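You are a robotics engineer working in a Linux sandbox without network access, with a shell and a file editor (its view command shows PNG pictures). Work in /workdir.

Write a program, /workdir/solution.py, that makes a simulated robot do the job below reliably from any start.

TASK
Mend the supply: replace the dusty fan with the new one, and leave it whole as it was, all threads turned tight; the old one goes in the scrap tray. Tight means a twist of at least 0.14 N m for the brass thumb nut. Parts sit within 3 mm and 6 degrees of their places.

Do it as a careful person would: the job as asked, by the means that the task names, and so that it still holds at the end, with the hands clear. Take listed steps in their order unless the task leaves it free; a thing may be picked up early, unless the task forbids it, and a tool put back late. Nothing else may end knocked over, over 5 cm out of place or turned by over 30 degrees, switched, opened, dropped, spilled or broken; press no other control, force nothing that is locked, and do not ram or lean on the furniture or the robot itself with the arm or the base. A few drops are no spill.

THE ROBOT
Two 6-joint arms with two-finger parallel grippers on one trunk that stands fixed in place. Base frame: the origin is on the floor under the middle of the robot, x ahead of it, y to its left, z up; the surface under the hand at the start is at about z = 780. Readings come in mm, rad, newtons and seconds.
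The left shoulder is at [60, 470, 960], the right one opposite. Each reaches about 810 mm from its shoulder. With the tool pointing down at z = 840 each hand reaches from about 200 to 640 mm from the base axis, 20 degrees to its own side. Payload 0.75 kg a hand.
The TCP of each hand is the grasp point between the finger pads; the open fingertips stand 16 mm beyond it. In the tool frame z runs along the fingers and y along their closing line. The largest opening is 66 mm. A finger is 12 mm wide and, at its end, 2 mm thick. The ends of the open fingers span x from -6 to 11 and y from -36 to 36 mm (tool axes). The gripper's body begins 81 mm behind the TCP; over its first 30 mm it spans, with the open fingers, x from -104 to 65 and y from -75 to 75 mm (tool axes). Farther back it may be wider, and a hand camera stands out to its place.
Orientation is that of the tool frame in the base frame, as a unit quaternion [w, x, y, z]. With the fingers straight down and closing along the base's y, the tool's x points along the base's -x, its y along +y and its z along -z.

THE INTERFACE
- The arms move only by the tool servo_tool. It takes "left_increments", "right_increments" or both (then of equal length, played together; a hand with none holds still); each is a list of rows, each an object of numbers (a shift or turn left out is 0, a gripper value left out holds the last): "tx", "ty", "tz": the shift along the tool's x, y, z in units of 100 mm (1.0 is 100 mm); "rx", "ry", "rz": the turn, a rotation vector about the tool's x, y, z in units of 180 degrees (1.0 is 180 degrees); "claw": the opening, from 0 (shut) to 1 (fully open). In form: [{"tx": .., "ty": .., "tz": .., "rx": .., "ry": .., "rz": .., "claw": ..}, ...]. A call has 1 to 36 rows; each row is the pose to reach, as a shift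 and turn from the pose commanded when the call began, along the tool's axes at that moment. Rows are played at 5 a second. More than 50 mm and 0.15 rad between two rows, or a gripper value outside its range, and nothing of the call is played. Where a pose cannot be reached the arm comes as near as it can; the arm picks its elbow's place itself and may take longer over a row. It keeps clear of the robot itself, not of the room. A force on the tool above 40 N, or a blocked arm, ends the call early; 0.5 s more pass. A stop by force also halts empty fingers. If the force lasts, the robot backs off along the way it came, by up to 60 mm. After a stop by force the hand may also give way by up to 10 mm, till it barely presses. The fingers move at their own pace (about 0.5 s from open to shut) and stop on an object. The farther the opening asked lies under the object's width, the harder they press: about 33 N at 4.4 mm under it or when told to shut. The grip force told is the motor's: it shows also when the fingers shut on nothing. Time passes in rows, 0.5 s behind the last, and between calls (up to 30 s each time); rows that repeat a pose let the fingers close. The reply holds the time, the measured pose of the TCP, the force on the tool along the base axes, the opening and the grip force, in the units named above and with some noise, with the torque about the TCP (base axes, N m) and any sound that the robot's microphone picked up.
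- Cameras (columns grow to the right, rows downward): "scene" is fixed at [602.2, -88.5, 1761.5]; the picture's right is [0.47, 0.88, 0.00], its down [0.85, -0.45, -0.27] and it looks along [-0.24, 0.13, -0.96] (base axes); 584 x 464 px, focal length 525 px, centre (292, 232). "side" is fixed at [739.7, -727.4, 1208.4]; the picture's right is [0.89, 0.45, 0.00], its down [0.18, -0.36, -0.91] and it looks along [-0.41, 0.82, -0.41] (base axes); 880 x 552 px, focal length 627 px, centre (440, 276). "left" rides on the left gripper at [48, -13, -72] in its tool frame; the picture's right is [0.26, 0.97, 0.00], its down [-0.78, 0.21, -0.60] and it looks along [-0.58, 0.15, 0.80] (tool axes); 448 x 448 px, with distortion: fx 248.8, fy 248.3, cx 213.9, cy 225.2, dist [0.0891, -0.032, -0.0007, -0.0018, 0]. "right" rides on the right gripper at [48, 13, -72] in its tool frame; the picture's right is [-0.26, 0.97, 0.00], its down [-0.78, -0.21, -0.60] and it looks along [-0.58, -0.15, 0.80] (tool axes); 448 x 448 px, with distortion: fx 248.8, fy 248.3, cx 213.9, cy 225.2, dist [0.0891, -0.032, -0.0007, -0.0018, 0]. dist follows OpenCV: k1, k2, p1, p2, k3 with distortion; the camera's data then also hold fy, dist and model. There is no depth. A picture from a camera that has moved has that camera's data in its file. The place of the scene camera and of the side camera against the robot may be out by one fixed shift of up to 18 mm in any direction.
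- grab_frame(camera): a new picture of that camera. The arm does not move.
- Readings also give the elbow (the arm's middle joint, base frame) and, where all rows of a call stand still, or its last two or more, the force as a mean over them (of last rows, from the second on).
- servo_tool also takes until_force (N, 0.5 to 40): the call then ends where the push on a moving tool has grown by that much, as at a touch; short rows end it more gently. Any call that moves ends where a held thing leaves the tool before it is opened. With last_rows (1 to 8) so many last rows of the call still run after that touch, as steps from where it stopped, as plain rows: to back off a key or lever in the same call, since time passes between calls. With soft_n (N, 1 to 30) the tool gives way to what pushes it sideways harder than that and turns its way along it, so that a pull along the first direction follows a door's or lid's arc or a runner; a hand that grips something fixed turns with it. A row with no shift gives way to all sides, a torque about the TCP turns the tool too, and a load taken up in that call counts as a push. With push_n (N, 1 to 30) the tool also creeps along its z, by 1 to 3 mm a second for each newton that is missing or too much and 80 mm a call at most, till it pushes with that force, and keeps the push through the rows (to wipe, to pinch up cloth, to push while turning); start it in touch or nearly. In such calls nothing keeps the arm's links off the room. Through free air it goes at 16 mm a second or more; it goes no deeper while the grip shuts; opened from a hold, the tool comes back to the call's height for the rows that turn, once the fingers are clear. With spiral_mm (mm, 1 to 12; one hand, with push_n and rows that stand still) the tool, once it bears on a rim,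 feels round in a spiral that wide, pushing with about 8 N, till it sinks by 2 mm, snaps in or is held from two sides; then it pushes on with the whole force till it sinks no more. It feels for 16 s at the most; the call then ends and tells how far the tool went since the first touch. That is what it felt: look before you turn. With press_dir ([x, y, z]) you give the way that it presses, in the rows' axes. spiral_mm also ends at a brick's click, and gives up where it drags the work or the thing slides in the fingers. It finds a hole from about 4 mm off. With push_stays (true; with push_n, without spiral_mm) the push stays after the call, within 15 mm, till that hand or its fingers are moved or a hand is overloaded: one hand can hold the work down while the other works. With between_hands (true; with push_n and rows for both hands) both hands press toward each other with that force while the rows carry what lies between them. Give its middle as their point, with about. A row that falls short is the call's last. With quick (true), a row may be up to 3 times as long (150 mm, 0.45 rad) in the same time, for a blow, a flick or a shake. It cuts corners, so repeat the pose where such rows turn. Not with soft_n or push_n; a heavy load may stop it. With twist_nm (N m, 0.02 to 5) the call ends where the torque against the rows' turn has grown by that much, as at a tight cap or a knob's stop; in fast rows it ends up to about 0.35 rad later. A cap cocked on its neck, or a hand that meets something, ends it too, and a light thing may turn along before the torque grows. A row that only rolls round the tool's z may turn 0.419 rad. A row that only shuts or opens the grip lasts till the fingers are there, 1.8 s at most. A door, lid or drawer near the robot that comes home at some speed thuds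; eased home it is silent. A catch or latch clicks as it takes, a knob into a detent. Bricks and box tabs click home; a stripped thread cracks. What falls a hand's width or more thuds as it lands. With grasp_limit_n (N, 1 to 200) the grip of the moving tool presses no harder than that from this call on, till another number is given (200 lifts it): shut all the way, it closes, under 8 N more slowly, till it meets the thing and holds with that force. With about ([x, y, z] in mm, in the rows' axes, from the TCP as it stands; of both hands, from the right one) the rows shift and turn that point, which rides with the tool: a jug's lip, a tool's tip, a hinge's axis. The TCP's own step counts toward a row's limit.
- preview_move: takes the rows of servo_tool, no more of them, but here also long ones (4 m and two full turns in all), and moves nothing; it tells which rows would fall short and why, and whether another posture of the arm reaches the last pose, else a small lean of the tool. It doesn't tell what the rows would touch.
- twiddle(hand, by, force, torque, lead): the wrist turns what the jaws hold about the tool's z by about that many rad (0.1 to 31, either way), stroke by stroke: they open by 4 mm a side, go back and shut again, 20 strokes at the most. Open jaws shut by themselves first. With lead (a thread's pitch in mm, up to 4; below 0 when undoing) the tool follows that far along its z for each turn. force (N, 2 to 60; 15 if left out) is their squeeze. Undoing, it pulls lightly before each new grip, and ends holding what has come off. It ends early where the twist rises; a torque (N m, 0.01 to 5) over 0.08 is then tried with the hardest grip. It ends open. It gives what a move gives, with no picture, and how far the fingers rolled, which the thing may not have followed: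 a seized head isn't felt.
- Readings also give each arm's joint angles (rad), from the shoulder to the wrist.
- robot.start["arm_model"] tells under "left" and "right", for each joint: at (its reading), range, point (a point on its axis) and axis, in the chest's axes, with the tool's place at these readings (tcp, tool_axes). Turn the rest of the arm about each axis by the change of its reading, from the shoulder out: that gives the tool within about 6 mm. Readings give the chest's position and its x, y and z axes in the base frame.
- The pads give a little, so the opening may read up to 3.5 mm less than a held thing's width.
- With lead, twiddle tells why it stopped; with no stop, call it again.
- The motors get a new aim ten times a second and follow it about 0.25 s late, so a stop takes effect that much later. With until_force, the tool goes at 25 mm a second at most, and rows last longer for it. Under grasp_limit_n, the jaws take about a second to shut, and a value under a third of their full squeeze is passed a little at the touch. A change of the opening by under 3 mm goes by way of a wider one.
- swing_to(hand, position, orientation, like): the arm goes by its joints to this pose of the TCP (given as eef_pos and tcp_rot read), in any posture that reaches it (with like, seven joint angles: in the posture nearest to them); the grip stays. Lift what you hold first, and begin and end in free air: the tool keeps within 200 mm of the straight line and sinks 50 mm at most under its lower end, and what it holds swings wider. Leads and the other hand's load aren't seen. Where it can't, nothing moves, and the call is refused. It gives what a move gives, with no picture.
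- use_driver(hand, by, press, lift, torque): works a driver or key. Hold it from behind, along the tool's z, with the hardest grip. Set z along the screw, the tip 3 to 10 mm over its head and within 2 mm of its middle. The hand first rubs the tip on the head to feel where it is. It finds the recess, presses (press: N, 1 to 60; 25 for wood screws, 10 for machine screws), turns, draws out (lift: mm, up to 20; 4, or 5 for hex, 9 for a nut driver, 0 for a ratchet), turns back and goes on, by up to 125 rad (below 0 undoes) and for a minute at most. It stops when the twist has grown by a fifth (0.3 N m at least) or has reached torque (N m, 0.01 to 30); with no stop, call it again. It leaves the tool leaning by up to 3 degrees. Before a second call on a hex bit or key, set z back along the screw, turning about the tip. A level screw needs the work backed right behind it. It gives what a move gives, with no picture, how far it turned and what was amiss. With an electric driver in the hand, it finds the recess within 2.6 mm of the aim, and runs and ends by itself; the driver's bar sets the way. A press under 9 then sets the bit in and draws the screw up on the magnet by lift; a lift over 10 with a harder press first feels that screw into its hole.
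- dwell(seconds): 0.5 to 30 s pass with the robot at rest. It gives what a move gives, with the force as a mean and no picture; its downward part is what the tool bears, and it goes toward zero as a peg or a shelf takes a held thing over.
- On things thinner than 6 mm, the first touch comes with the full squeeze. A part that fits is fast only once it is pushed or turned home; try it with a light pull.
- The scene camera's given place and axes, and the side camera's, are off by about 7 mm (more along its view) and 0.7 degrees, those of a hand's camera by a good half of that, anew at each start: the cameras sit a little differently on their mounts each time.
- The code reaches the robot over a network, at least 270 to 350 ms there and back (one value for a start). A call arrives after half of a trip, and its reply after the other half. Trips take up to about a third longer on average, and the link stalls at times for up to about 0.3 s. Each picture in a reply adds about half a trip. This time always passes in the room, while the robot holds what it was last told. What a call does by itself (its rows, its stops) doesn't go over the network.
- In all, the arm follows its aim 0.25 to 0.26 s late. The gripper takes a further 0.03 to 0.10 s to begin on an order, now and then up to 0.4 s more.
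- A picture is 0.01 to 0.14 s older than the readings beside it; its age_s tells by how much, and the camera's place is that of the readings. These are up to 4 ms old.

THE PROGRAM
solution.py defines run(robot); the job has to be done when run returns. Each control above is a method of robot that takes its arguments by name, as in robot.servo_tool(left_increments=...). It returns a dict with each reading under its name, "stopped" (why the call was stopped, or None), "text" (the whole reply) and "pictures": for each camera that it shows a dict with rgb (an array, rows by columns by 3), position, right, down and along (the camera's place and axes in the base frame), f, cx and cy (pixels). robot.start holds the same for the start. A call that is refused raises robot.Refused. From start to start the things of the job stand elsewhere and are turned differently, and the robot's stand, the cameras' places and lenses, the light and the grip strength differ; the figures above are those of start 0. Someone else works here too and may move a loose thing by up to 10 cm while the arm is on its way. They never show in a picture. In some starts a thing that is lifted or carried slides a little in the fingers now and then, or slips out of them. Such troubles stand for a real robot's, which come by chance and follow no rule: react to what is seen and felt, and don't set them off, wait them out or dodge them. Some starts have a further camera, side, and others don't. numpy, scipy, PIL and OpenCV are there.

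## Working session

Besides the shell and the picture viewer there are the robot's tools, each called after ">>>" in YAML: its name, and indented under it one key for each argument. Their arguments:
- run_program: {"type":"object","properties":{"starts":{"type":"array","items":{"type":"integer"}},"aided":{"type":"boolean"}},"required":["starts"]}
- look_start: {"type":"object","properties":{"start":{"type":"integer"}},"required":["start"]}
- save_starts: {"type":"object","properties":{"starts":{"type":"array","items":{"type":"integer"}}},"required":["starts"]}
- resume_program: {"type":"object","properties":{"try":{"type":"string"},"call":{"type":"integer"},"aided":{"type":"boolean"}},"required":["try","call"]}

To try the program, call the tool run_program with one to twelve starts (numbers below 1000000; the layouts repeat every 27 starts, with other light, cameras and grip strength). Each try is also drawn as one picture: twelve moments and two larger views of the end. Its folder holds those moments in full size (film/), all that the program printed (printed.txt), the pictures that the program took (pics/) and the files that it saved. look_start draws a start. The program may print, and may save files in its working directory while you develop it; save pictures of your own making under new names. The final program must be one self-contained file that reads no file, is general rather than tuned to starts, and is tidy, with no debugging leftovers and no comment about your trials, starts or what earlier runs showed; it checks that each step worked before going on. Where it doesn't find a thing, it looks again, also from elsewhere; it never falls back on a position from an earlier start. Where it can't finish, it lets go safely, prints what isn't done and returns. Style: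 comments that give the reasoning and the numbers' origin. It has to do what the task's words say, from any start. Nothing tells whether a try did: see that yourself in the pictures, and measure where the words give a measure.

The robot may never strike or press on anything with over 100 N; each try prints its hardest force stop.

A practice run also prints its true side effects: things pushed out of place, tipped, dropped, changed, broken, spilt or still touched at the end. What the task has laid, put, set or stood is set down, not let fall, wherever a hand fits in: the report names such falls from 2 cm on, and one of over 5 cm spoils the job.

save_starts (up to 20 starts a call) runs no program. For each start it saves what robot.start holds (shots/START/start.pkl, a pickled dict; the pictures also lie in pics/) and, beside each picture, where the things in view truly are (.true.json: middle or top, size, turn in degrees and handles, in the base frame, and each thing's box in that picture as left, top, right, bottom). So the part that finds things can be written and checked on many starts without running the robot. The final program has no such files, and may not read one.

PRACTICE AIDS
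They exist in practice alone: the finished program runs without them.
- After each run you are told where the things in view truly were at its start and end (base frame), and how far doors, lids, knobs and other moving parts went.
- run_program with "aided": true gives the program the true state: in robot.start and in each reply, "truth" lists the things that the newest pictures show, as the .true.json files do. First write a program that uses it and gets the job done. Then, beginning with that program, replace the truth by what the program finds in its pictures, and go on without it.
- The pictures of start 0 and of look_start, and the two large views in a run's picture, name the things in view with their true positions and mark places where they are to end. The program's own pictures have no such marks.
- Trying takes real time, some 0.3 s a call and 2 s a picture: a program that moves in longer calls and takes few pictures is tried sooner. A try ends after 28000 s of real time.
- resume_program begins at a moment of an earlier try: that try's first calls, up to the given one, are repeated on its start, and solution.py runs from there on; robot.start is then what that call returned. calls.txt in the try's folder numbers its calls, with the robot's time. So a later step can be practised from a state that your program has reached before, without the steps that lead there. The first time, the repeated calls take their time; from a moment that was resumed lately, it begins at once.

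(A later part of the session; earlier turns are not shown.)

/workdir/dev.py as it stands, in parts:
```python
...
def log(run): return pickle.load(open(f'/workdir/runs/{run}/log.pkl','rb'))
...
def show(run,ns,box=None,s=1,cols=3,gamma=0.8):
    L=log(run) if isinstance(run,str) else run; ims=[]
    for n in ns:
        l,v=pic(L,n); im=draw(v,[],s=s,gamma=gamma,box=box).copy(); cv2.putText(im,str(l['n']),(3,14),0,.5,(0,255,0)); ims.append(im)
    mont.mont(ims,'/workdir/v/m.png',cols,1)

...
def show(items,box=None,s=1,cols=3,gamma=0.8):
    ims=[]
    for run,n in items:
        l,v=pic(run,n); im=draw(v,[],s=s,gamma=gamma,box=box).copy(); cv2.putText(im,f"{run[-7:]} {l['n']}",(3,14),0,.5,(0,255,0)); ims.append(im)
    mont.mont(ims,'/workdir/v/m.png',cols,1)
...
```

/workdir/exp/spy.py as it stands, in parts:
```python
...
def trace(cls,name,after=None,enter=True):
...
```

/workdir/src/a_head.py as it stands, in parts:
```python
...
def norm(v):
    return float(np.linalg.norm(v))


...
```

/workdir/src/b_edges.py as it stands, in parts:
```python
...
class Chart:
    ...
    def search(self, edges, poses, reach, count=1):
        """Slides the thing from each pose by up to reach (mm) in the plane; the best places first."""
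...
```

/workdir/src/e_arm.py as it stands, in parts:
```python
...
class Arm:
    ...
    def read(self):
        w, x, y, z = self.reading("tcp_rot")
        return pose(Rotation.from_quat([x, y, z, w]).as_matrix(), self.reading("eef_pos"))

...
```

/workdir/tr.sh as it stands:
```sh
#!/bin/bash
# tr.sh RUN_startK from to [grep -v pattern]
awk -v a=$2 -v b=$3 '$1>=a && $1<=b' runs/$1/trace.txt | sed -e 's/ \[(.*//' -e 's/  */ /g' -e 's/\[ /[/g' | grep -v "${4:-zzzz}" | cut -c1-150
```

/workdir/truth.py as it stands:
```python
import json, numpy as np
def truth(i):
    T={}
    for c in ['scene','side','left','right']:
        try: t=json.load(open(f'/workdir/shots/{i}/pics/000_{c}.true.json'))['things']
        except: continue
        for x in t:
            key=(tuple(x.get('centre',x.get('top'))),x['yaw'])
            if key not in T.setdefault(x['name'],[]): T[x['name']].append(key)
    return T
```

```bash
cd /workdir && ./tr.sh 013_start59 0 64 | cut -c1-125; echo; ./tr.sh 013_start59 418 430 | cut -c1-125; python3 -c "
from dev import *
show([('013_start59',n) for n in (13,20,24,38,428,429)],s=1,cols=3)"
```

```text
 0 0.0 survey 
 3 4.1 visit_supply R 66.0
 4 11.1 move r [458. -1. 922.] miss [0.6 -0.9 -6.7 9. -7.8 -0.1] slack 13 lead [-42 -13]
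 5 11.1 lid 0.98 tcp [-13.3 -9.5 84.5] tilt 12.4 at [462. -18.] -113 err [-0.8 0.6 -0.5]
 5 11.1 take_off_nut 0.0
 5 11.1 draw_near 
 5 11.1 slide 
 5 11.1 round_nut 1.0 1.5
 6 14.5 move r [463. -67. 920.] miss [1.7 -3.2 -0. -0.1 -0.1 0. ] slack 13 lead [-42 -13]
 7 16.1 rolled 1.48 gap 32.1 M [-0.01 -0.09 0. ]
 8 16.1 lid 0.99 tcp [50. 19.6 91.4] tilt 0.4 at [466. -17.] -113 err [-0.8 1.3 -0.5]
 9 19.2 move r [467. -66. 900.] miss [-2.2 0.1 1.7 -0. -0. -0. ] slack 15 lead [-41 -12]
 10 19.2 lid 0.98 tcp [45.6 18.2 71.9] tilt 0.0 at [466. -17.] -113 err [-1.1 1.4 -0.5]
 11 22.1 move r [467. -66. 878.] miss [0.3 1.3 1.7 0.3 -0.2 0.1] slack 18 lead [-39 -10]
 12 22.1 lid 0.99 tcp [43.6 19.6 50.1] tilt 0.3 at [466. -17.] -113 err [-1.2 1.3 -0.5]
 13 24.1 correct [-0.2 -1.4 -3.6 -0.2 0.2 0. ]
 14 24.1 lid 0.99 tcp [46.1 19.1 46.3] tilt 0.5 at [466. -17.] -113 err [-1.2 1.4 -0.5]
 15 26.2 correct [1.2 0.7 0.2 0.3 -0.3 0. ]
 16 26.2 lid 0.99 tcp [44.3 20.6 45.3] tilt 0.2 at [466. -17.] -113 err [-1.2 1.4 -0.5]
 16 26.2 aligned
 18 32.2 move r [448. -90. 875.] miss [5.8 -4.8 -0.1 0.1 -0.7 -0.6] slack 50 lead [-40 -11]
 20 33.5 lid 1.00 tcp [47.1 16.7 45.2] tilt 0.6 at [472. -49.] -136 err [-1. 1.1 -0.4]
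 21 33.5 lid 0.99 tcp [47.2 16.6 45.3] tilt 0.6 at [472. -49.] -136 err [-0.9 1.1 -0.4]
 22 37.1 correct [3.9 -0.9 1.2 0.3 0.5 0. ]
 23 37.1 lid 1.00 tcp [44.7 21.7 46.6] tilt 1.1 at [473. -48.] -136 err [-0.9 1. -0.6]
 24 39.2 correct [-1.4 1. -0.1 0. 1.1 0. ]
 25 39.2 lid 1.00 tcp [45. 19.6 45.1] tilt 1.1 at [472. -49.] -136 err [-0.7 0.9 -0.4]
 25 39.2 aligned
 25 39.2 slide 
 25 39.2 round_nut 1.0 1.5
 26 41.9 move r [454. -94. 920.] miss [-1.4 -0.4 -0.7 -0.3 0.5 0.1] slack 39 lead [-42 -12]
 27 43.5 move r [454. -94. 920.] miss [0.4 -0.1 4.5 0.3 -0.3 0. ] slack 36 lead [-39 -9]
 28 45.1 rolled 1.51 gap 32.4 M [0.19 -0.1 -0.03]
 29 45.1 lid 0.97 tcp [44. 20.6 94.1] tilt 1.0 at [472. -48.] -136 err [-0.9 1.1 -0.6]
 30 47.6 move r [454. -94. 900.] miss [-0.9 -1. -2.1 -0.2 0. 0. ] slack 42 lead [-40 -11]
 31 47.6 lid 0.97 tcp [46.5 19.7 67. ] tilt 0.1 at [473. -48.] -136 err [-2.3 1.1 -0.6]
 32 50.4 move r [455. -94. 878.] miss [-1.5 -0.4 0.8 0.1 0.2 0. ] slack 46 lead [-39 -9]
 33 50.4 lid 0.98 tcp [45.6 19.4 50.5] tilt 0.1 at [472. -48.] -136 err [-1.1 1.1 -0.6]
 34 52.5 correct [0.8 0. -4. -0. -0.1 0. ]
 35 52.5 lid 0.97 tcp [43.9 20.3 47.7] tilt 0.3 at [472. -48.] -136 err [-1. 1. -0.6]
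 35 52.5 aligned
 37 57.8 move r [440. -110. 878.] miss [2.8 -0.3 0. 0.2 -0.3 -0.1] slack 67 lead [-39 -9]
 39 59.2 lid 1.00 tcp [47.5 20.7 46.1] tilt 0.2 at [471. -68.] -148 err [-1. 1.1 -0.6]
 40 59.2 lid 1.00 tcp [47.7 20.7 46. ] tilt 0.2 at [471. -68.] -148 err [-1.1 1. -0.6]
 41 62.4 correct [1.9 2. 0.5 0.1 0.2 0. ]
 42 62.4 lid 0.99 tcp [46.6 20.6 46.2] tilt 0.4 at [470. -69.] -148 err [-0.9 1.1 -0.6]
 43 64.5 correct [1. 1.4 0.3 -0.1 0.4 0. ]
 44 64.5 lid 1.00 tcp [45.4 20.5 46.5] tilt 0.8 at [471. -68.] -148 err [-0.9 0.9 -0.5]
 44 64.5 aligned
 44 64.5 slide 
 44 64.5 round_nut 1.0 1.5
 45 67.2 move r [443. -110. 920.] miss [-2.4 -0.4 -0.7 0. 0.1 0. ] slack 59 lead [-40 -9]
 46 68.8 move r [443. -109. 920.] miss [0.9 -1.1 2.2 0.1 -0.1 -0.1] slack 54 lead [-38 -7]
 47 70.4 rolled 1.51 gap 32.4 M [-0.11 0.26 -0.02]
 48 70.4 lid 0.98 tcp [44.5 21.7 92.4] tilt 0.5 at [471. -68.] -148 err [-0.9 1.1 -0.7]
 49 72.9 move r [443. -109. 900.] miss [1.7 -0.1 -1. 0. -0.2 0.1] slack 58 lead [-38 -8]
 50 72.9 lid 0.99 tcp [43.3 21.1 69.5] tilt 0.2 at [470. -68.] -148 err [-0.9 1.1 -0.6]
 51 75.7 move r [443. -109. 878.] miss [-0.9 0.8 -0.1 0. 0.1 0. ] slack 64 lead [-38 -8]
 52 75.7 lid 0.99 tcp [45.1 18.4 48.5] tilt 0.2 at [470. -69.] -148 err [-0.8 1. -0.5]
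 53 77.8 correct [0.9 -1.3 -2. 0.1 -0.1 0. ]
 54 77.8 lid 0.99 tcp [45.4 21.5 46.7] tilt 0.3 at [470. -68.] -148 err [-1. 1. -0.6]
 55 79.9 correct [-0.4 1.5 -0.2 0.2 -0.3 0. ]
 56 79.9 lid 0.99 tcp [44.4 20.5 45.8] tilt 0.1 at [470. -68.] -148 err [-0.9 1. -0.4]
 56 79.9 aligned
 58 84.4 move r [437. -117. 876.] miss [1.8 1.9 0.1 0.4 -0.5 -0. ] slack 74 lead [-38 -8]
 60 85.8 lid 1.00 tcp [47.4 21.1 45.6] tilt 0.0 at [468. -75.] -151 err [-1. 1.2 -0.6]
 61 85.8 lid 1.00 tcp [47.5 21.1 45.6] tilt 0.0 at [468. -75.] -151 err [-1. 1.2 -0.6]
 62 88.5 correct [1.6 2.2 0.9 -0. -0. 0. ]
 63 88.5 lid 1.00 tcp [46.9 20.4 43.3] tilt 0.5 at [468. -76.] -151 err [-0.9 1.1 -0.5]
 64 90.6 correct [1.4 1.2 3.2 -0.4 0.1 -0. ]

 418 680.8 gripped 18.6 33.9 [1.6 0. 17.7]
 419 683.8 move r [336. -138. 843.] miss [-2.1 -0.1 -0.7 -0.3 0. 0.1] slack 169 lead [-33 -5]
 419 683.8 visit_supply R
 420 686.6 move r [334. -139. 920.] miss [-1. 0.1 -0.8 -0.1 0.1 0. ] slack 148 lead [-34 -6]
 421 689.0 move r [454. -82. 922.] miss [-0.6 -1.8 -0.9 -0.1 0.4 -0.1] slack 26 lead [-35 -7]
 422 689.0 lid 0.95 tcp [13.2 2. 91.1] tilt 2.2 at [464. -75.] -149 err [-0.9 -0.2 0.3]
 423 691.2 move r [435. -115. 920.] miss [-2. 0.1 -2.5 -0.3 0.2 -0. ] slack 67 lead [-37 -9]
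 424 693.5 rolled -2.80 gap 18.6 M [-0.25 0.14 -0.01]
 424 693.5 thread_on 
 425 695.0 move r [435. -116. 920.] miss [-1.3 0.3 0.6 -0.2 -0.1 0. ] slack 60 lead [-36 -8]
 426 697.0 move r [435. -116. 905.] miss [-1.1 -1.7 -1.7 0. 0.1 0. ] slack 66 lead [-37 -9]
 427 697.0 lid 0.78 tcp [48.5 19. 72.1] tilt 2.1 at [465. -76.] -149 err [-1.9 0.7 -0.8]
 427 697.0 held 1.00 1 [1.4 -0.2 17.4] axis [-2.7 0. ] gap 18.6
 427 697.0 on lid [47.52 18.56 54.67] rot [1.2 1.1]
 428 700.9 move r [437. -117. 888.] miss [0.4 -1.6 -2.3 -0.1 -0.1 0.1] slack 64 lead [-39 -10]
 430 700.9 xx see_supply the supply is not to be seen
 430 700.9 xx held_on_lid the supply is not to be seen
 430 700.9 xx align the supply is not to be seen
 430 700.9 xx thread_on the supply is not to be seen
 430 700.9 xx put_on_nut the supply is not to be seen
 430 700.9 clear_hands 
 430 700.9 put_away R
```

View /workdir/v/m.png

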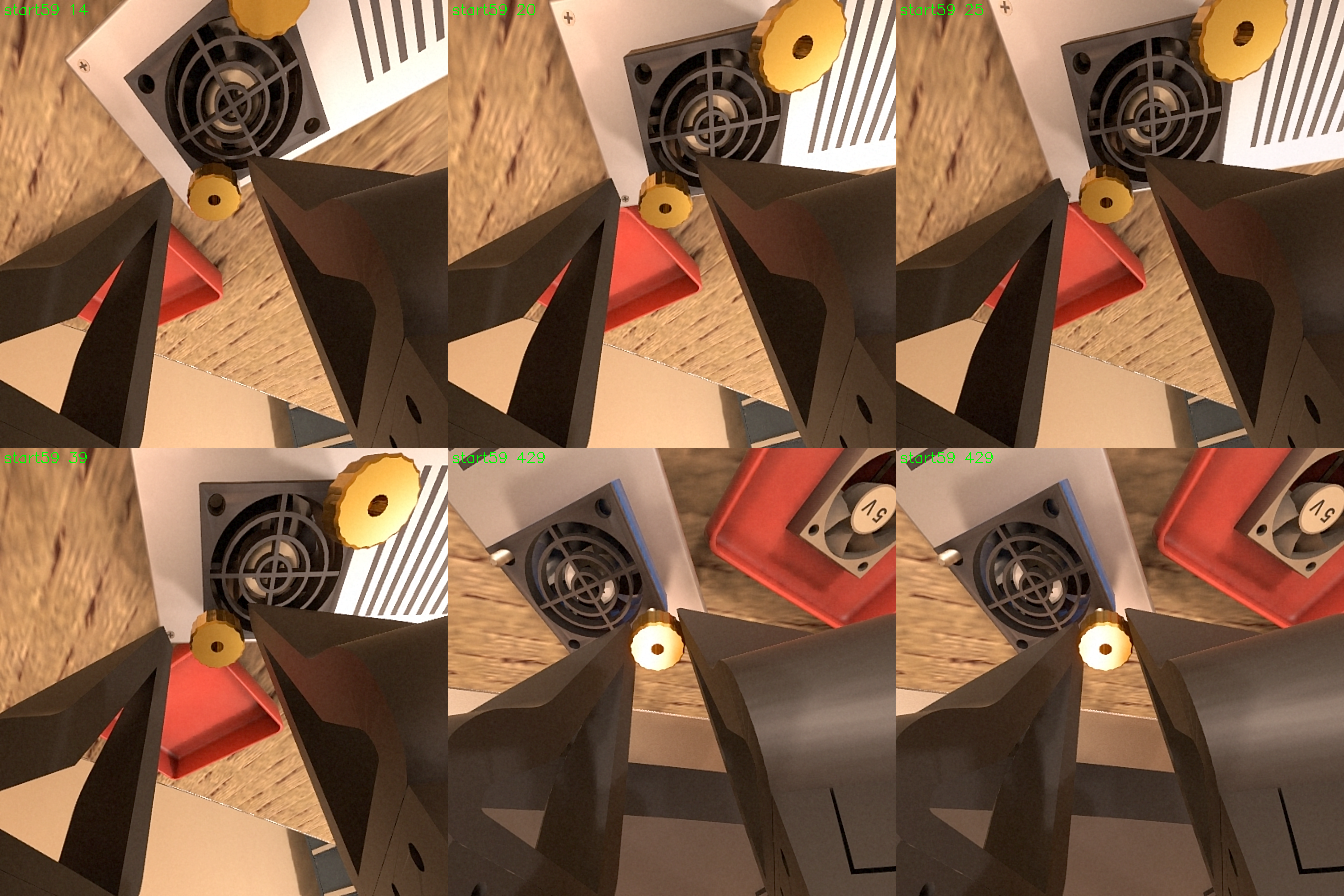

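```bash
cd /workdir; awk '$1>=318 && $1<=384' runs/013_start67/trace.txt | grep -v "move\|correct" | sed -e 's/  */ /g' -e 's/\[ /[/g' | cut -c1-200 | head -60
```

```text
 318 590.5 lid 0.84 tcp [26.7 -1.5 62.3] tilt 1.4 at [327. -54.] -119 err [0.4 -1.5 -1.4]
 318 590.5 sits True 0.89 [-0. -0.31 -0.5 -0.94 -0.39 0.18]
 318 590.5 put_on_nut 1.0
 318 590.5 draw_near 
 318 590.5 make_ready thumb nut 0.0 
 318 590.5 fetch thumb nut 
 318 590.5 find R thumb nut [376.4 -188.6 913.5]
 322 601.3 part thumb nut 0.98 at [377.4 -186.3 780. ] -102 tcp [3.1 -1.4 135.8] err [3.2 -2.1 -1.7] [('b nut', [296.0, -193.0, 787.0], -93.0, 0), ('b nut', [377.0, -183.0, 787.0], -3.0, 0)]
 325 605.8 part thumb nut 0.75 at [377.5 -187.8 780. ] -102 tcp [-2. -0.3 88.2] err [6.7 -2.7 0. ] [('b nut', [296.0, -193.0, 787.0], -93.0, 0), ('b nut', [377.0, -183.0, 787.0], -3.0, 0)]
 325 605.8 close_in R thumb nut [-1. 0. 18.5] 
 327 608.8 xx see_part the thumb nut is not to be seen
 327 608.8 xx close_in the thumb nut is not to be seen
 327 608.8 xx fetch the thumb nut is not to be seen
 327 608.8 xx make_ready the thumb nut is not to be seen
 327 608.8 xx put_on_nut the thumb nut is not to be seen
 327 608.8 clear_hands 
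 328 612.7 put_on_nut 1.0
 328 612.7 draw_near 
 328 612.7 make_ready thumb nut 0.0 
 328 612.7 fetch thumb nut 
 328 612.7 find R thumb nut [377.7 -186.9 913.5]
 331 616.0 part thumb nut 0.92 at [432.2 -182.9 780. ] -102 tcp [14.9 -52.7 131.5] err [4.7 -2.4 -0.5] [('b nut', [296.0, -193.0, 787.0], -93.0, 0), ('b nut', [432.0, -178.0, 787.0], -7.0, 0)]
 335 622.7 part thumb nut 0.93 at [432.3 -182.3 780. ] -102 tcp [-0.6 -1.3 82.3] err [2.8 -2.8 -0.9] [('b nut', [296.0, -193.0, 787.0], -93.0, 0), ('b nut', [432.0, -178.0, 787.0], -7.0, 0)]
 335 622.7 close_in R thumb nut [-1. 0. 18.5] 
 337 625.5 part thumb nut 1.00 at [432.5 -182.5 780. ] -102 tcp [0.2 -0.9 44.8] err [0.5 -2.3 -1.6] [('b nut', [296.0, -193.0, 787.0], -93.0, 0), ('b nut', [432.0, -178.0, 787.0], -7.0, 0)]
 339 628.5 part thumb nut 0.99 at [432.2 -183.6 780. ] -102 tcp [-1. 0.2 20.2] err [-0.5 -1.9 -2.2] [('b nut', [296.0, -193.0, 787.0], -93.0, 0), ('b nut', [432.0, -178.0, 787.0], -7.0, 0)]
 341 630.7 part thumb nut 1.00 at [432. -183.6 780. ] -102 tcp [-1.6 0.5 19.2] err [-0.5 -1.7 -2.5] [('b nut', [296.0, -193.0, 787.0], -93.0, 0), ('b nut', [432.0, -178.0, 787.0], -7.0, 0)]
 341 630.7 aligned
 342 632.8 gripped 18.9 32.8 [1.9 0. 19.1]
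 343 635.9 visit_supply R
 347 643.8 lid 0.93 tcp [11.7 0.3 91.9] tilt 1.4 at [327. -54.] -119 err [1. -1.1 -1.2]
 349 649.9 rolled -2.80 gap 18.9 M [0.21 -0.26 0.02]
 349 649.9 thread_on 
 352 653.2 lid 0.79 tcp [46.6 20.3 76.8] tilt 0.6 at [326. -54.] -119 err [-0.2 -1.2 -1.3]
 352 653.2 held 0.98 1 [1.5 -0.2 19.4] axis [-0.9 -0.1] gap 18.9
 352 653.2 on lid [45.36 20.76 57.37] rot [0.2 -0.2] [('b nut', [296.0, -193.0, 787.0], -93.0, 0), ('b nut', [322.0, -97.0, 896.0], 129.0, 1)]
 354 657.4 lid 0.91 tcp [46.2 17.7 60.8] tilt 1.0 at [327. -54.] -119 err [-0.3 -1.2 -1.2]
 354 657.4 held 0.93 1 [1.7 -0.3 19.4] axis [-1.2 -0. ] gap 18.9
 354 657.4 on lid [44.86 18. 41.4 ] rot [0.3 0. ] [('b nut', [296.0, -193.0, 787.0], -93.0, 0), ('b nut', [321.0, -96.0, 880.0], 129.0, 0)]
 356 659.6 lid 0.93 tcp [46.2 19.9 57. ] tilt 1.1 at [327. -54.] -120 err [-0.1 -1.3 -1.2]
 356 659.6 held 0.96 1 [1.8 -0.3 19.3] axis [-1.4 0. ] gap 18.9
 356 659.6 on lid [44.82 20.21 37.64] rot [0.4 -0. ] [('b nut', [296.0, -193.0, 787.0], -93.0, 0), ('b nut', [323.0, -97.0, 876.0], 129.0, 0)]
 356 659.6 aligned
 357 661.8 tap 6.6 -> 3.6
 358 661.8 lid 0.90 tcp [46.5 19.8 53.3] tilt 1.5 at [327. -54.] -120 err [-0.2 -1.4 -1.2]
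 358 661.8 held 0.96 1 [1.7 -0.3 19.5] axis [-1.7 0. ] gap 18.9
 358 661.8 on lid [45.29 20.07 33.72] rot [0.2 -0.1] [('b nut', [296.0, -193.0, 787.0], -93.0, 0), ('b nut', [322.0, -97.0, 872.0], 129.0, 1)]
 359 665.6 tap 4.5 -> -0.1
 360 665.6 lid 0.92 tcp [47.2 19.8 53.2] tilt 1.6 at [328. -54.] -120 err [-0.4 -1.5 -1.4]
 360 665.6 held 0.98 1 [1.8 -0.4 19.5] axis [-1.9 0.1] gap 18.9
 360 665.6 on lid [45.96 20.11 33.73] rot [0.2 -0.3] [('b nut', [296.0, -193.0, 787.0], -93.0, 0), ('b nut', [322.0, -98.0, 872.0], 129.0, 1)]
 361 667.8 tap -5.3 -> -5.6
 362 667.8 lid 0.91 tcp [45.6 20.1 58.9] tilt 0.8 at [327. -54.] -120 err [-0.3 -1.2 -1.3]
 362 667.8 held 0.98 1 [1.8 -0.3 19.3] axis [-1.9 0.1] gap 18.7
 362 667.8 on lid [44.03 20.45 39.53] rot [1.2 -0.1] [('b nut', [296.0, -193.0, 787.0], -93.0, 0), ('b nut', [323.0, -96.0, 878.0], 129.0, 0)]
 362 667.8 aligned
 363 670.0 tap 8.5 -> 5.7
 364 670.0 lid 0.89 tcp [46.6 19.9 53.2] tilt 1.4 at [328. -54.] -120 err [-0.3 -1.2 -1.3]
 364 670.0 held 0.91 1 [1.7 -0.3 19.6] axis [-2.1 0.1] gap 18.7
 364 670.0 on lid [45.36 20.19 33.54] rot [0.7 -0.2] [('b nut', [296.0, -193.0, 787.0], -93.0, 0), ('b nut', [323.0, -97.0, 872.0], 129.0, 1)]
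```

```bash
cd /workdir && awk '$1>=46 && $1<=66' runs/013_start69/trace.txt | sed -e 's/  */ /g' -e 's/\[ /[/g' | cut -c1-220 | head -40; python3 - <<'E'
from dev import *
L=log('013_start69')
for l in L:
    if 50<=l['n']<=70 and l['name']=='grab_frame': print(l['n'],[(t['name'],t.get('centre'),t.get('tilt')) for t in l['r'].get('truth',[]) if 'nut' in t['name']])
print([l['r']['text'] for l in L if l['n']==55][0][-900:])
E
```

```text
 46 98.9 lid 0.99 tcp [46. 22.7 51.8] tilt 0.5 at [383. -61.] -15 err [-1.1 -1.8 0. ]
 47 101.1 correct [-1.7 -2.4 -1.6 0.5 -0.3 -0. ]
 48 101.1 lid 0.99 tcp [45.3 21.1 51.9] tilt 1.0 at [383. -61.] -15 err [-0.8 -1.8 0.1]
 48 101.1 aligned
 49 106.2 rolled -2.79 gap 18.7 M [0.24 -0.15 -0.02]
 49 106.2 nut_comes_off 1.0
 50 106.2 lid 1.00 tcp [45.5 20.2 52.2] tilt 1.0 at [383. -61.] -15 err [-1.3 -1.9 0. ]
 51 108.3 gripped 18.7 32.6 [-0.2 -0. 21.2]
 52 111.0 move r [432. -53. 892.] miss [0.2 0.1 -1.9 -0. 0.1 -0.3] slack 28 lead [-39 -9]
 53 111.0 lid 0.97 tcp [45.3 20.4 60.8] tilt 1.1 at [383. -61.] -15 err [-1. -2.1 0. ]
 53 111.0 held 0.92 1 [-0.2 -0. 20.6] axis [-1. -0.] gap 18.7
 53 111.0 on lid [45.13 19.91 40.23] rot [-0.6 0.5] [('b nut', [382.0, -80.0, 864.0], -18.0, 0), ('b nut', [433.0, -54.0, 877.0], 48.0, 2)]
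 53 111.0 lay_aside R R
 53 111.0 set_down R [508.2 -150. 780. ] 32.0
 54 113.7 move r [432. -53. 920.] miss [-0.4 -0.5 -4.1 -0.3 0.2 -0.3] slack 21 lead [-42 -12]
 55 116.5 !! servo_tool ['stopped in row 10 (right hand): the held thing left the tool; the commanded pose is now the measured one']
 55 116.5 xx move the thumb nut slipped out of the right hand
 55 116.5 xx set_down the thumb nut slipped out of the right hand
 55 116.5 xx lay_aside the thumb nut slipped out of the right hand
 55 116.5 xx take_off_nut the thumb nut slipped out of the right hand
 55 116.5 clear_hands 
 55 116.5 put_away R
 56 118.0 xx put_away the thumb nut slipped out of the right hand
 57 119.5 recover R thumb nut [432.4 -54.2 899.1]
 57 119.5 visit_supply R 66.0
 58 121.5 move r [395. -64. 922.] miss [-2.1 2.5 9.3 1.1 -0.6 0.6] slack 56 lead [-32 -4]
 59 121.5 lid 0.96 tcp [11.1 0.5 100.8] tilt 0.4 at [382. -59.] -15 err [-1.5 -1.9 1.3]
 60 121.5 lid 0.96 tcp [11.1 0.5 100.9] tilt 0.4 at [382. -59.] -15 err [-1.4 -1.9 1.3]
 60 121.5 nut height None {0: 27.0} 0.42 [('upply', [384.0, -59.0, 822.0], -18.0, 0), ('b nut', [382.0, -80.0, 864.0], -18.0, 0), ('b nut', [373.0, 138.0, 790.0], -76.0, 90)]
 60 121.5 find R thumb nut [432.4 -54.2 930. ]
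 61 124.6 move r [432. -54. 930.] miss [2.9 -0.3 8.1 0.7 -0.6 0. ] slack 26 lead [-26 3]
 62 124.6 xx see_part the thumb nut is not to be seen
 63 129.7 move r [432. -54. 945.] miss [1.4 -0.5 4.9 0.1 -0.5 0. ] slack 21 lead [-22 8]
 64 129.7 xx see_part the thumb nut is not to be seen
 65 132.5 move r [502. -54. 945.] miss [1.6 -1. 8.5 8.3 -8.4 -0. ] slack 13 lead [-16 16]
 66 132.5 xx see_part the thumb nut is not to be seen
50 [('brass thumb nut', [382.0, -80.0, 864.0], 0), ('brass thumb nut', [433.0, -54.0, 868.0], 2)]
53 [('brass thumb nut', [382.0, -80.0, 864.0], 0), ('brass thumb nut', [433.0, -54.0, 877.0], 2)]
59 [('brass thumb nut', [382.0, -80.0, 864.0], 0), ('brass thumb nut', [373.0, 138.0, 790.0], 90)]
60 [('brass thumb nut', [382.0, -80.0, 864.0], 0), ('brass thumb nut', [373.0, 138.0, 790.0], 90)]
62 [('brass thumb nut', [382.0, -80.0, 864.0], 0), ('brass thumb nut', [373.0, 138.0, 790.0], 90)]
64 [('brass thumb nut', [382.0, -80.0, 864.0], 0), ('brass thumb nut', [373.0, 138.0, 790.0], 90)]
66 [('brass thumb nut', [382.0, -80.0, 864.0], 0), ('brass thumb nut', [373.0, 138.0, 790.0], 90)]
69 [('brass thumb nut', [382.0, -80.0, 864.0], 0), ('brass thumb nut', [373.0, 138.0, 790.0], 90)]
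time_s: 116.5
left_eef_pos: [317.9, 446.8, 1006.5]
left_tcp_rot: [-0.007, 0.001, 1.0, 0.0]
left_contact_force: [0.1, 0.9, 0.1]
left_ft_torque: [-0.01, 0.01, -0.01]
left_finger_gap: 65.9
left_grip_force: 0.0
left_joint angles: [0.089, -0.302, 0.0, 2.066, 0.002, 1.391, 0.086]
left_elbow: [28.0, 472.9, 1263.9]
right_eef_pos: [432.4, -53.9, 918.8]
right_tcp_rot: [-0.013, -0.653, 0.757, 0.013]
right_contact_force: [1.7, 1.9, 0.0]
right_ft_torque: [0.04, 0.02, 0.02]
right_finger_gap: 0.0
right_grip_force: 23.7
right_joint angles: [0.831, 0.84, 0.0, 0.724, 0.028, 1.6, -0.595]
right_elbow: [236.8, -275.8, 1116.0]
right joints allow a turn about the tool's z of: [3.665, -2.443]
chest position: [0.0, 0.1, 960.1]
chest axes: [[1.0, 0.0, 0.0], [0.0, 1.0, 0.0], [0.0, 0.0, 1.0]]
stopped in row 10 (right hand): the held thing left the tool; the commanded pose is now the measured one
```

```bash
cd /workdir && awk '$1>=365 && $1<=382' runs/013_start67/trace.txt | sed -e 's/  */ /g' -e 's/\[ /[/g' | cut -c1-190 | head -40; python3 -c "
from dev import *
show([('013_start67',n) for n in (358,364,366,369,371,373)],s=2,cols=3,box=(100,70,320,290))"; grep -h "move\|!!" runs/013_start62/trace.txt | awk '$1>=608' | sed -e 's/  */ /g' -e 's/\[ /[/g' | cut -c1-120
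```

```text
 365 674.1 tap 4.5 -> 0.0
 366 674.1 lid 0.91 tcp [46.6 19.9 53.3] tilt 1.4 at [328. -54.] -120 err [-0.2 -1.3 -1.2]
 366 674.1 held 0.95 1 [1.7 -0.3 19.7] axis [-2.2 0.1] gap 18.7
 366 674.1 on lid [45.41 20.1 33.58] rot [0.7 -0.3] [('b nut', [296.0, -193.0, 787.0], -93.0, 0), ('b nut', [322.0, -97.0, 872.0], 129.0, 1)]
 367 678.9 rolled 2.80 gap 18.7 M [0.04 0.05 0.02]
 368 683.2 !! servo_tool ['heard: thud']
 368 683.2 rolled -2.79 gap 31.7 M [-0.03 -0.03 -0.04]
 369 683.2 lid 0.99 tcp [46.7 18.9 53.4] tilt 1.5 at [328. -54.] -119 err [0.7 -1.9 -1. ]
 370 685.5 correct [1.8 1. -3.5 1.2 -0.8 0. ]
 371 685.5 lid 0.95 tcp [44.4 19.4 52.2] tilt 0.8 at [328. -55.] -119 err [0.6 -1.6 -1.2]
 372 687.7 correct [0.2 -0.8 -2.3 0.7 -0.4 0. ]
 373 687.7 lid 0.98 tcp [45. 20.3 49.5] tilt 1.2 at [328. -54.] -119 err [0.5 -1.8 -1. ]
 373 687.7 aligned
 374 687.7 lid 0.99 tcp [45. 20.4 49.6] tilt 1.2 at [328. -54.] -119 err [0.6 -1.8 -1.1]
 374 687.7 nut height None {1: 30.37611262307977} 0.30 [('upply', [328.0, -47.0, 822.0], -119.0, 0), ('b nut', [296.0, -193.0, 787.0], -93.0, 0), ('b nut', [139.0, -83.0, 53.0], -28.0, 180)]
 374 687.7 recover R thumb nut [323.2 -103.4 861. ]
 374 687.7 visit_supply R 66.0
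 375 691.1 move r [324. -104. 920.] miss [-0.5 -0.3 -2.5 -0.1 0.1 -0.1] slack 121 lead [-36 -8]
 377 697.4 move r [322. -65. 922.] miss [-2.3 0.3 -2.2 -0.2 0.2 0. ] slack 94 lead [-37 -10]
 378 697.4 lid 0.97 tcp [12.2 -1.7 90.7] tilt 0.5 at [327. -55.] -119 err [1.5 -1.4 -1.1]
 379 697.4 lid 0.96 tcp [12.1 -1.6 90.8] tilt 0.6 at [327. -55.] -119 err [1.6 -1.3 -1.1]
 379 697.4 nut height None {} 0.29 [('upply', [328.0, -47.0, 822.0], -119.0, 0), ('b nut', [296.0, -193.0, 787.0], -93.0, 0), ('b nut', [139.0, -83.0, 53.0], -28.0, 180)]
 380 697.4 lid 0.97 tcp [12. -1.6 90.9] tilt 0.6 at [327. -55.] -119 err [1.7 -1.3 -1.1]
 380 697.4 nut height None {} 0.29 [('upply', [328.0, -47.0, 822.0], -119.0, 0), ('b nut', [296.0, -193.0, 787.0], -93.0, 0), ('b nut', [139.0, -83.0, 53.0], -28.0, 180)]
 380 697.4 find R thumb nut [323.2 -103.4 930. ]
 381 701.0 move r [323. -103. 930.] miss [0.4 0.3 -0.2 0.2 0.1 0. ] slack 121 lead [-36 -9]
 382 701.0 xx see_part the thumb nut is not to be seen
 609 1007.5 move r [451. -69. 901.] miss [0.7 1. 2.7 0.2 -0.1 0.3] slack 22 lead [-42 -7]
 611 1010.5 move r [451. -69. 879.] miss [1.8 -0.5 0.8 0.3 -0.1 -0.1] slack 29 lead [-41 -7]
 616 1022.5 !! servo_tool ['stopped in row 32 (right hand): the torque grew by the amount asked; the commanded pose is n
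 621 1038.5 !! servo_tool ['stopped in row 27 (right hand): the torque grew by the amount asked; the commanded pose is n
 624 1043.0 move r [446. -67. 920.] miss [1.6 3. 9.7 1.2 -1.1 1.2] slack 19 lead [-33 3]
 625 1045.0 move r [464. -121. 920.] miss [2.6 -0.2 6.6 0.7 -0.6 1. ] slack 48 lead [-26 8]
 628 1050.9 move r [468. -120. 901.] miss [1.7 1.6 4.8 0.4 -0.2 1. ] slack 44 lead [-23 12]
 630 1053.8 move r [467. -120. 879.] miss [-0.5 -0.6 1.5 -0.1 0.1 0.9] slack 52 lead [-22 14]
 635 1065.3 !! servo_tool ['stopped in row 28 (right hand): the torque grew by the amount asked; the commanded pose is n
 642 1083.6 !! servo_tool ['stopped in row 27 (right hand): the torque grew by the amount asked; the commanded pose is n
 645 1088.0 move r [467. -119. 920.] miss [0.3 -1.3 0.5 0. -0.2 -0.2] slack 41 lead [-19 15]
 646 1092.2 move r [320. -447. 1010.] miss [1.9 -2. 3.3 0.9 -0.9 0.5] slack 242 lead [-15 19]
```

View /workdir/v/m.png

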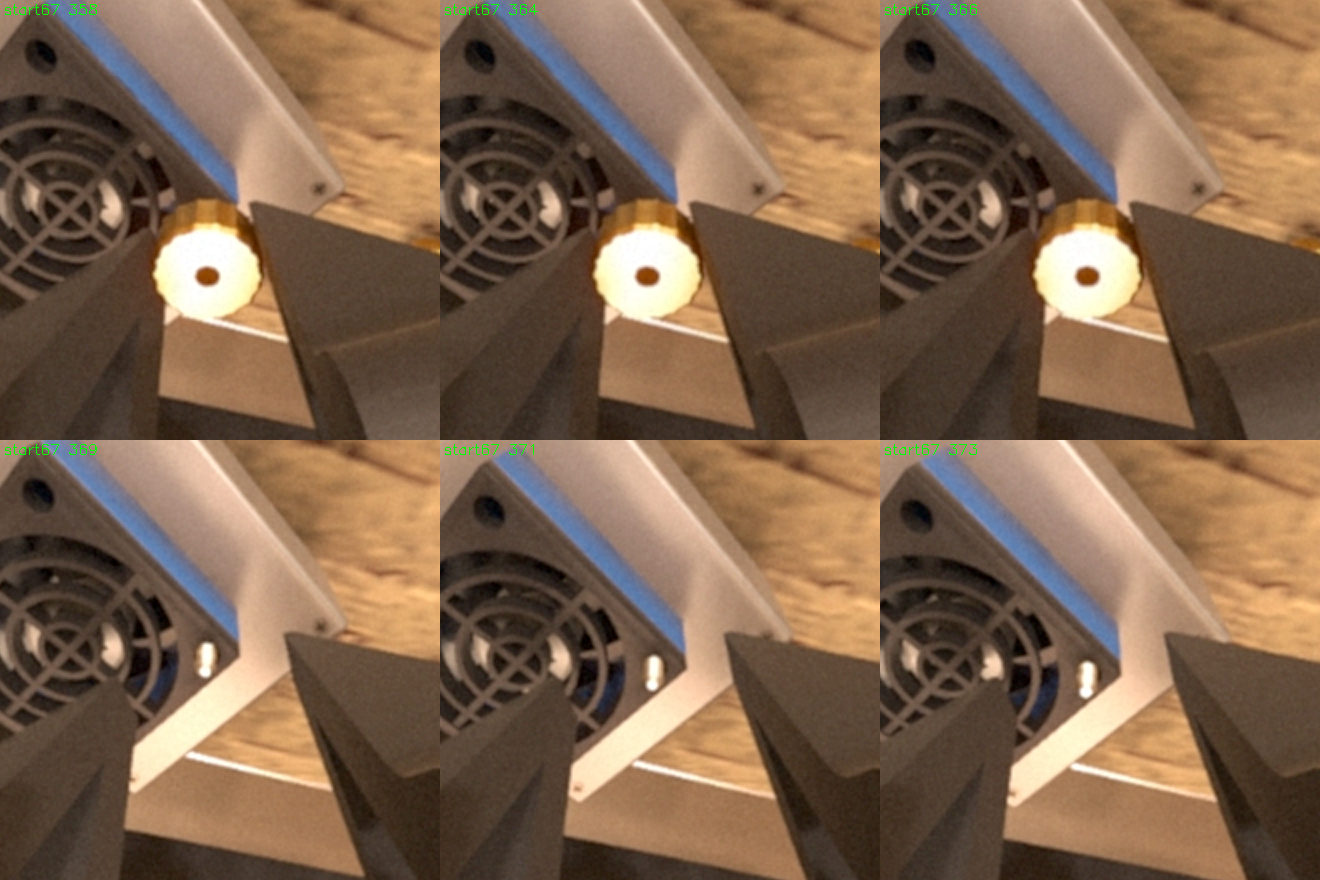

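```bash
cd /workdir; cat > t61.py <<'E'
import re,glob,sys,numpy as np
for f in sorted(glob.glob(f'runs/{sys.argv[1]}_start*/trace.txt')):
    lines=open(f).read().split('\n'); cur=None; out=[]; depth=None
    for i,l in enumerate(lines):
        if re.search(r'\d\s+thread_on',l): cur=[]; out.append(cur); t0=float(l.split()[1]); ind=len(l)-len(l[11:].lstrip()); n=0; cur.append(l.split()[0]); continue
        if cur is None or not l: continue
        if len(l)-len(l[11:].lstrip())<=ind and '!!' not in l: cur.append(f'{float(lines[i-1].split()[1])-t0:.0f}s'); cur=None; continue
        if 'correct' in l or ' move' in l: n+=1
        m=re.search(r'on lid \[(.*?)\]',l)
        if m:
            p=np.array(m[1].split(),float); tr=[float(x) for x in re.findall(r", (\d+)\.0\], ",l)]
            kind='n' if 'nut' in l else 'g' if 'guard' in l else 'f'
            if len(cur)==1: cur.append(kind)
            if any(re.search(r'tap \d',x) for x in lines[i-3:i]):
                c=np.array([25,0]) if kind!='n' else min([np.array([5,-20]),np.array([45,20])],key=lambda s:np.linalg.norm(s-p[:2]))
                tz=max(tr)-830-{'n':7,'g':3.5,'f':10}[kind] if tr else np.nan
                cur.append((f'<{n}>' if n else '')+f'{p[2]:.1f}({tz:.0f})/{np.linalg.norm(p[:2]-c):.1f}'); n=0
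    print(f.split('/')[1]); [print('   ',*c) for c in out]
E
python3 t61.py 013 | cut -c1-230
```

```text
013_start56
    263 f <4>32.8(32)/0.7 11s
    304 g <11>29.7(30)/1.0 27s
    356 n <10>30.7(31)/1.3 25s
    441 n <9>36.1(35)/0.6 36.2(35)/1.3 <9>36.2(35)/2.2 36.2(35)/2.4 37.1(36)/1.2 36.1(35)/1.3 <1>36.0(35)/0.6 34.2(33)/1.4 <5>32.1(31)/1.5 86s
013_start58
    318 f <6>31.8(31)/1.2 15s
    360 g <8>34.9(34)/0.9 34.7(34)/0.7 <8>34.8(34)/1.0 28.5(28)/0.6 46s
    431 n <7>31.0(31)/0.8 17s
    491 n <7>32.8(33)/0.5 17s
013_start59
    306 f <9>35.8(35)/1.9 35.9(35)/1.9 <9>32.7(32)/0.7 46s
    379 g <6>33.4(32)/1.0 28.2(28)/0.8 17s
    424 n 7s
    474 n 8s
    517 n 6s
    561 n 8s
    605 n 18s
013_start62
    253 f <5>35.7(35)/1.5 35.7(35)/1.8 <9>30.0(29)/1.2 38s
    317 g <11>32.9(32)/1.0 29.3(28)/1.1 28s
    379 n <9>31.2(31)/0.5 21s
    456 n <12>35.2(35)/1.4 33.9(34)/0.9 64s
    545 n <7>33.4(34)/0.9 31.0(31)/0.4 18s
013_start63
    242 f <8>29.6(29)/1.2 20s
    289 g <7>31.6(32)/1.2 18s
    337 n <5>33.3(34)/0.7 32.2(32)/0.8 15s
    416 n <8>31.1(31)/0.2 20s
013_start65
    227 f <4>32.8(33)/0.6 11s
    266 g <4>34.0(34)/1.0 30.6(30)/0.4 14s
    308 n <5>30.1(31)/0.8 13s
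    371 n <6>34.1(35)/0.9 33.9(35)/0.9 <8>34.2(35)/0.4 30.4(31)/0.7 58s
013_start66
    250 f <5>31.5(31)/0.8 13s
    291 g <9>29.1(30)/0.8 22s
    337 n <14>31.2(32)/0.6 33s
    412 n <3>34.9(35)/1.0 35.2(35)/1.0 <6>37.4(36)/0.6 35.5(34)/1.0 32.9(31)/1.0 52s
013_start67
    243 f <10>32.8(32)/0.5 24s
    294 g <6>34.4(34)/0.8 32.7(32)/0.9 18s
    349 n <4>33.7(35)/0.3 33.7(35)/1.0 33.5(35)/0.4 33.6(35)/0.4 24s
013_start68
    261 f <4>35.0(34)/1.0 32.9(32)/0.8 13s
    304 g <4>35.0(36)/2.2 38.2(38)/2.1 <1>35.5(36)/0.9 37.3(38)/1.0 <3>33.8(34)/0.6 30.0(30)/0.4 36s
    366 n <13>35.0(36)/1.9 34.7(35)/1.8 <8>32.4(33)/0.2 55s
    472 n <11>30.5(31)/0.7 37s
013_start69
    253 f <6>33.6(34)/0.8 32.5(33)/0.6 18s
    308 g <5>32.7(34)/0.2 14s
013_start70
    245 f <9>35.3(35)/1.3 34.9(35)/0.8 <5>31.6(31)/0.6 42s
    309 g <5>31.5(32)/0.7 15s
    354 n <6>33.9(34)/0.4 34.4(35)/0.1 <1>30.8(31)/1.0 25s
    428 n <11>36.8(37)/0.9 34.8(35)/0.7 34.9(35)/0.8 35.0(35)/1.4 <10>31.0(31)/1.2 64s
013_start71
    249 f <13>32.0(32)/0.7 31s
    306 g <5>31.7(32)/0.4 16s
    345 n <10>32.2(31)/1.2 24s
    444 n <5>35.3(35)/0.1 34.6(34)/0.6 <3>34.7(34)/0.6 31.4(31)/1.2 28s
```

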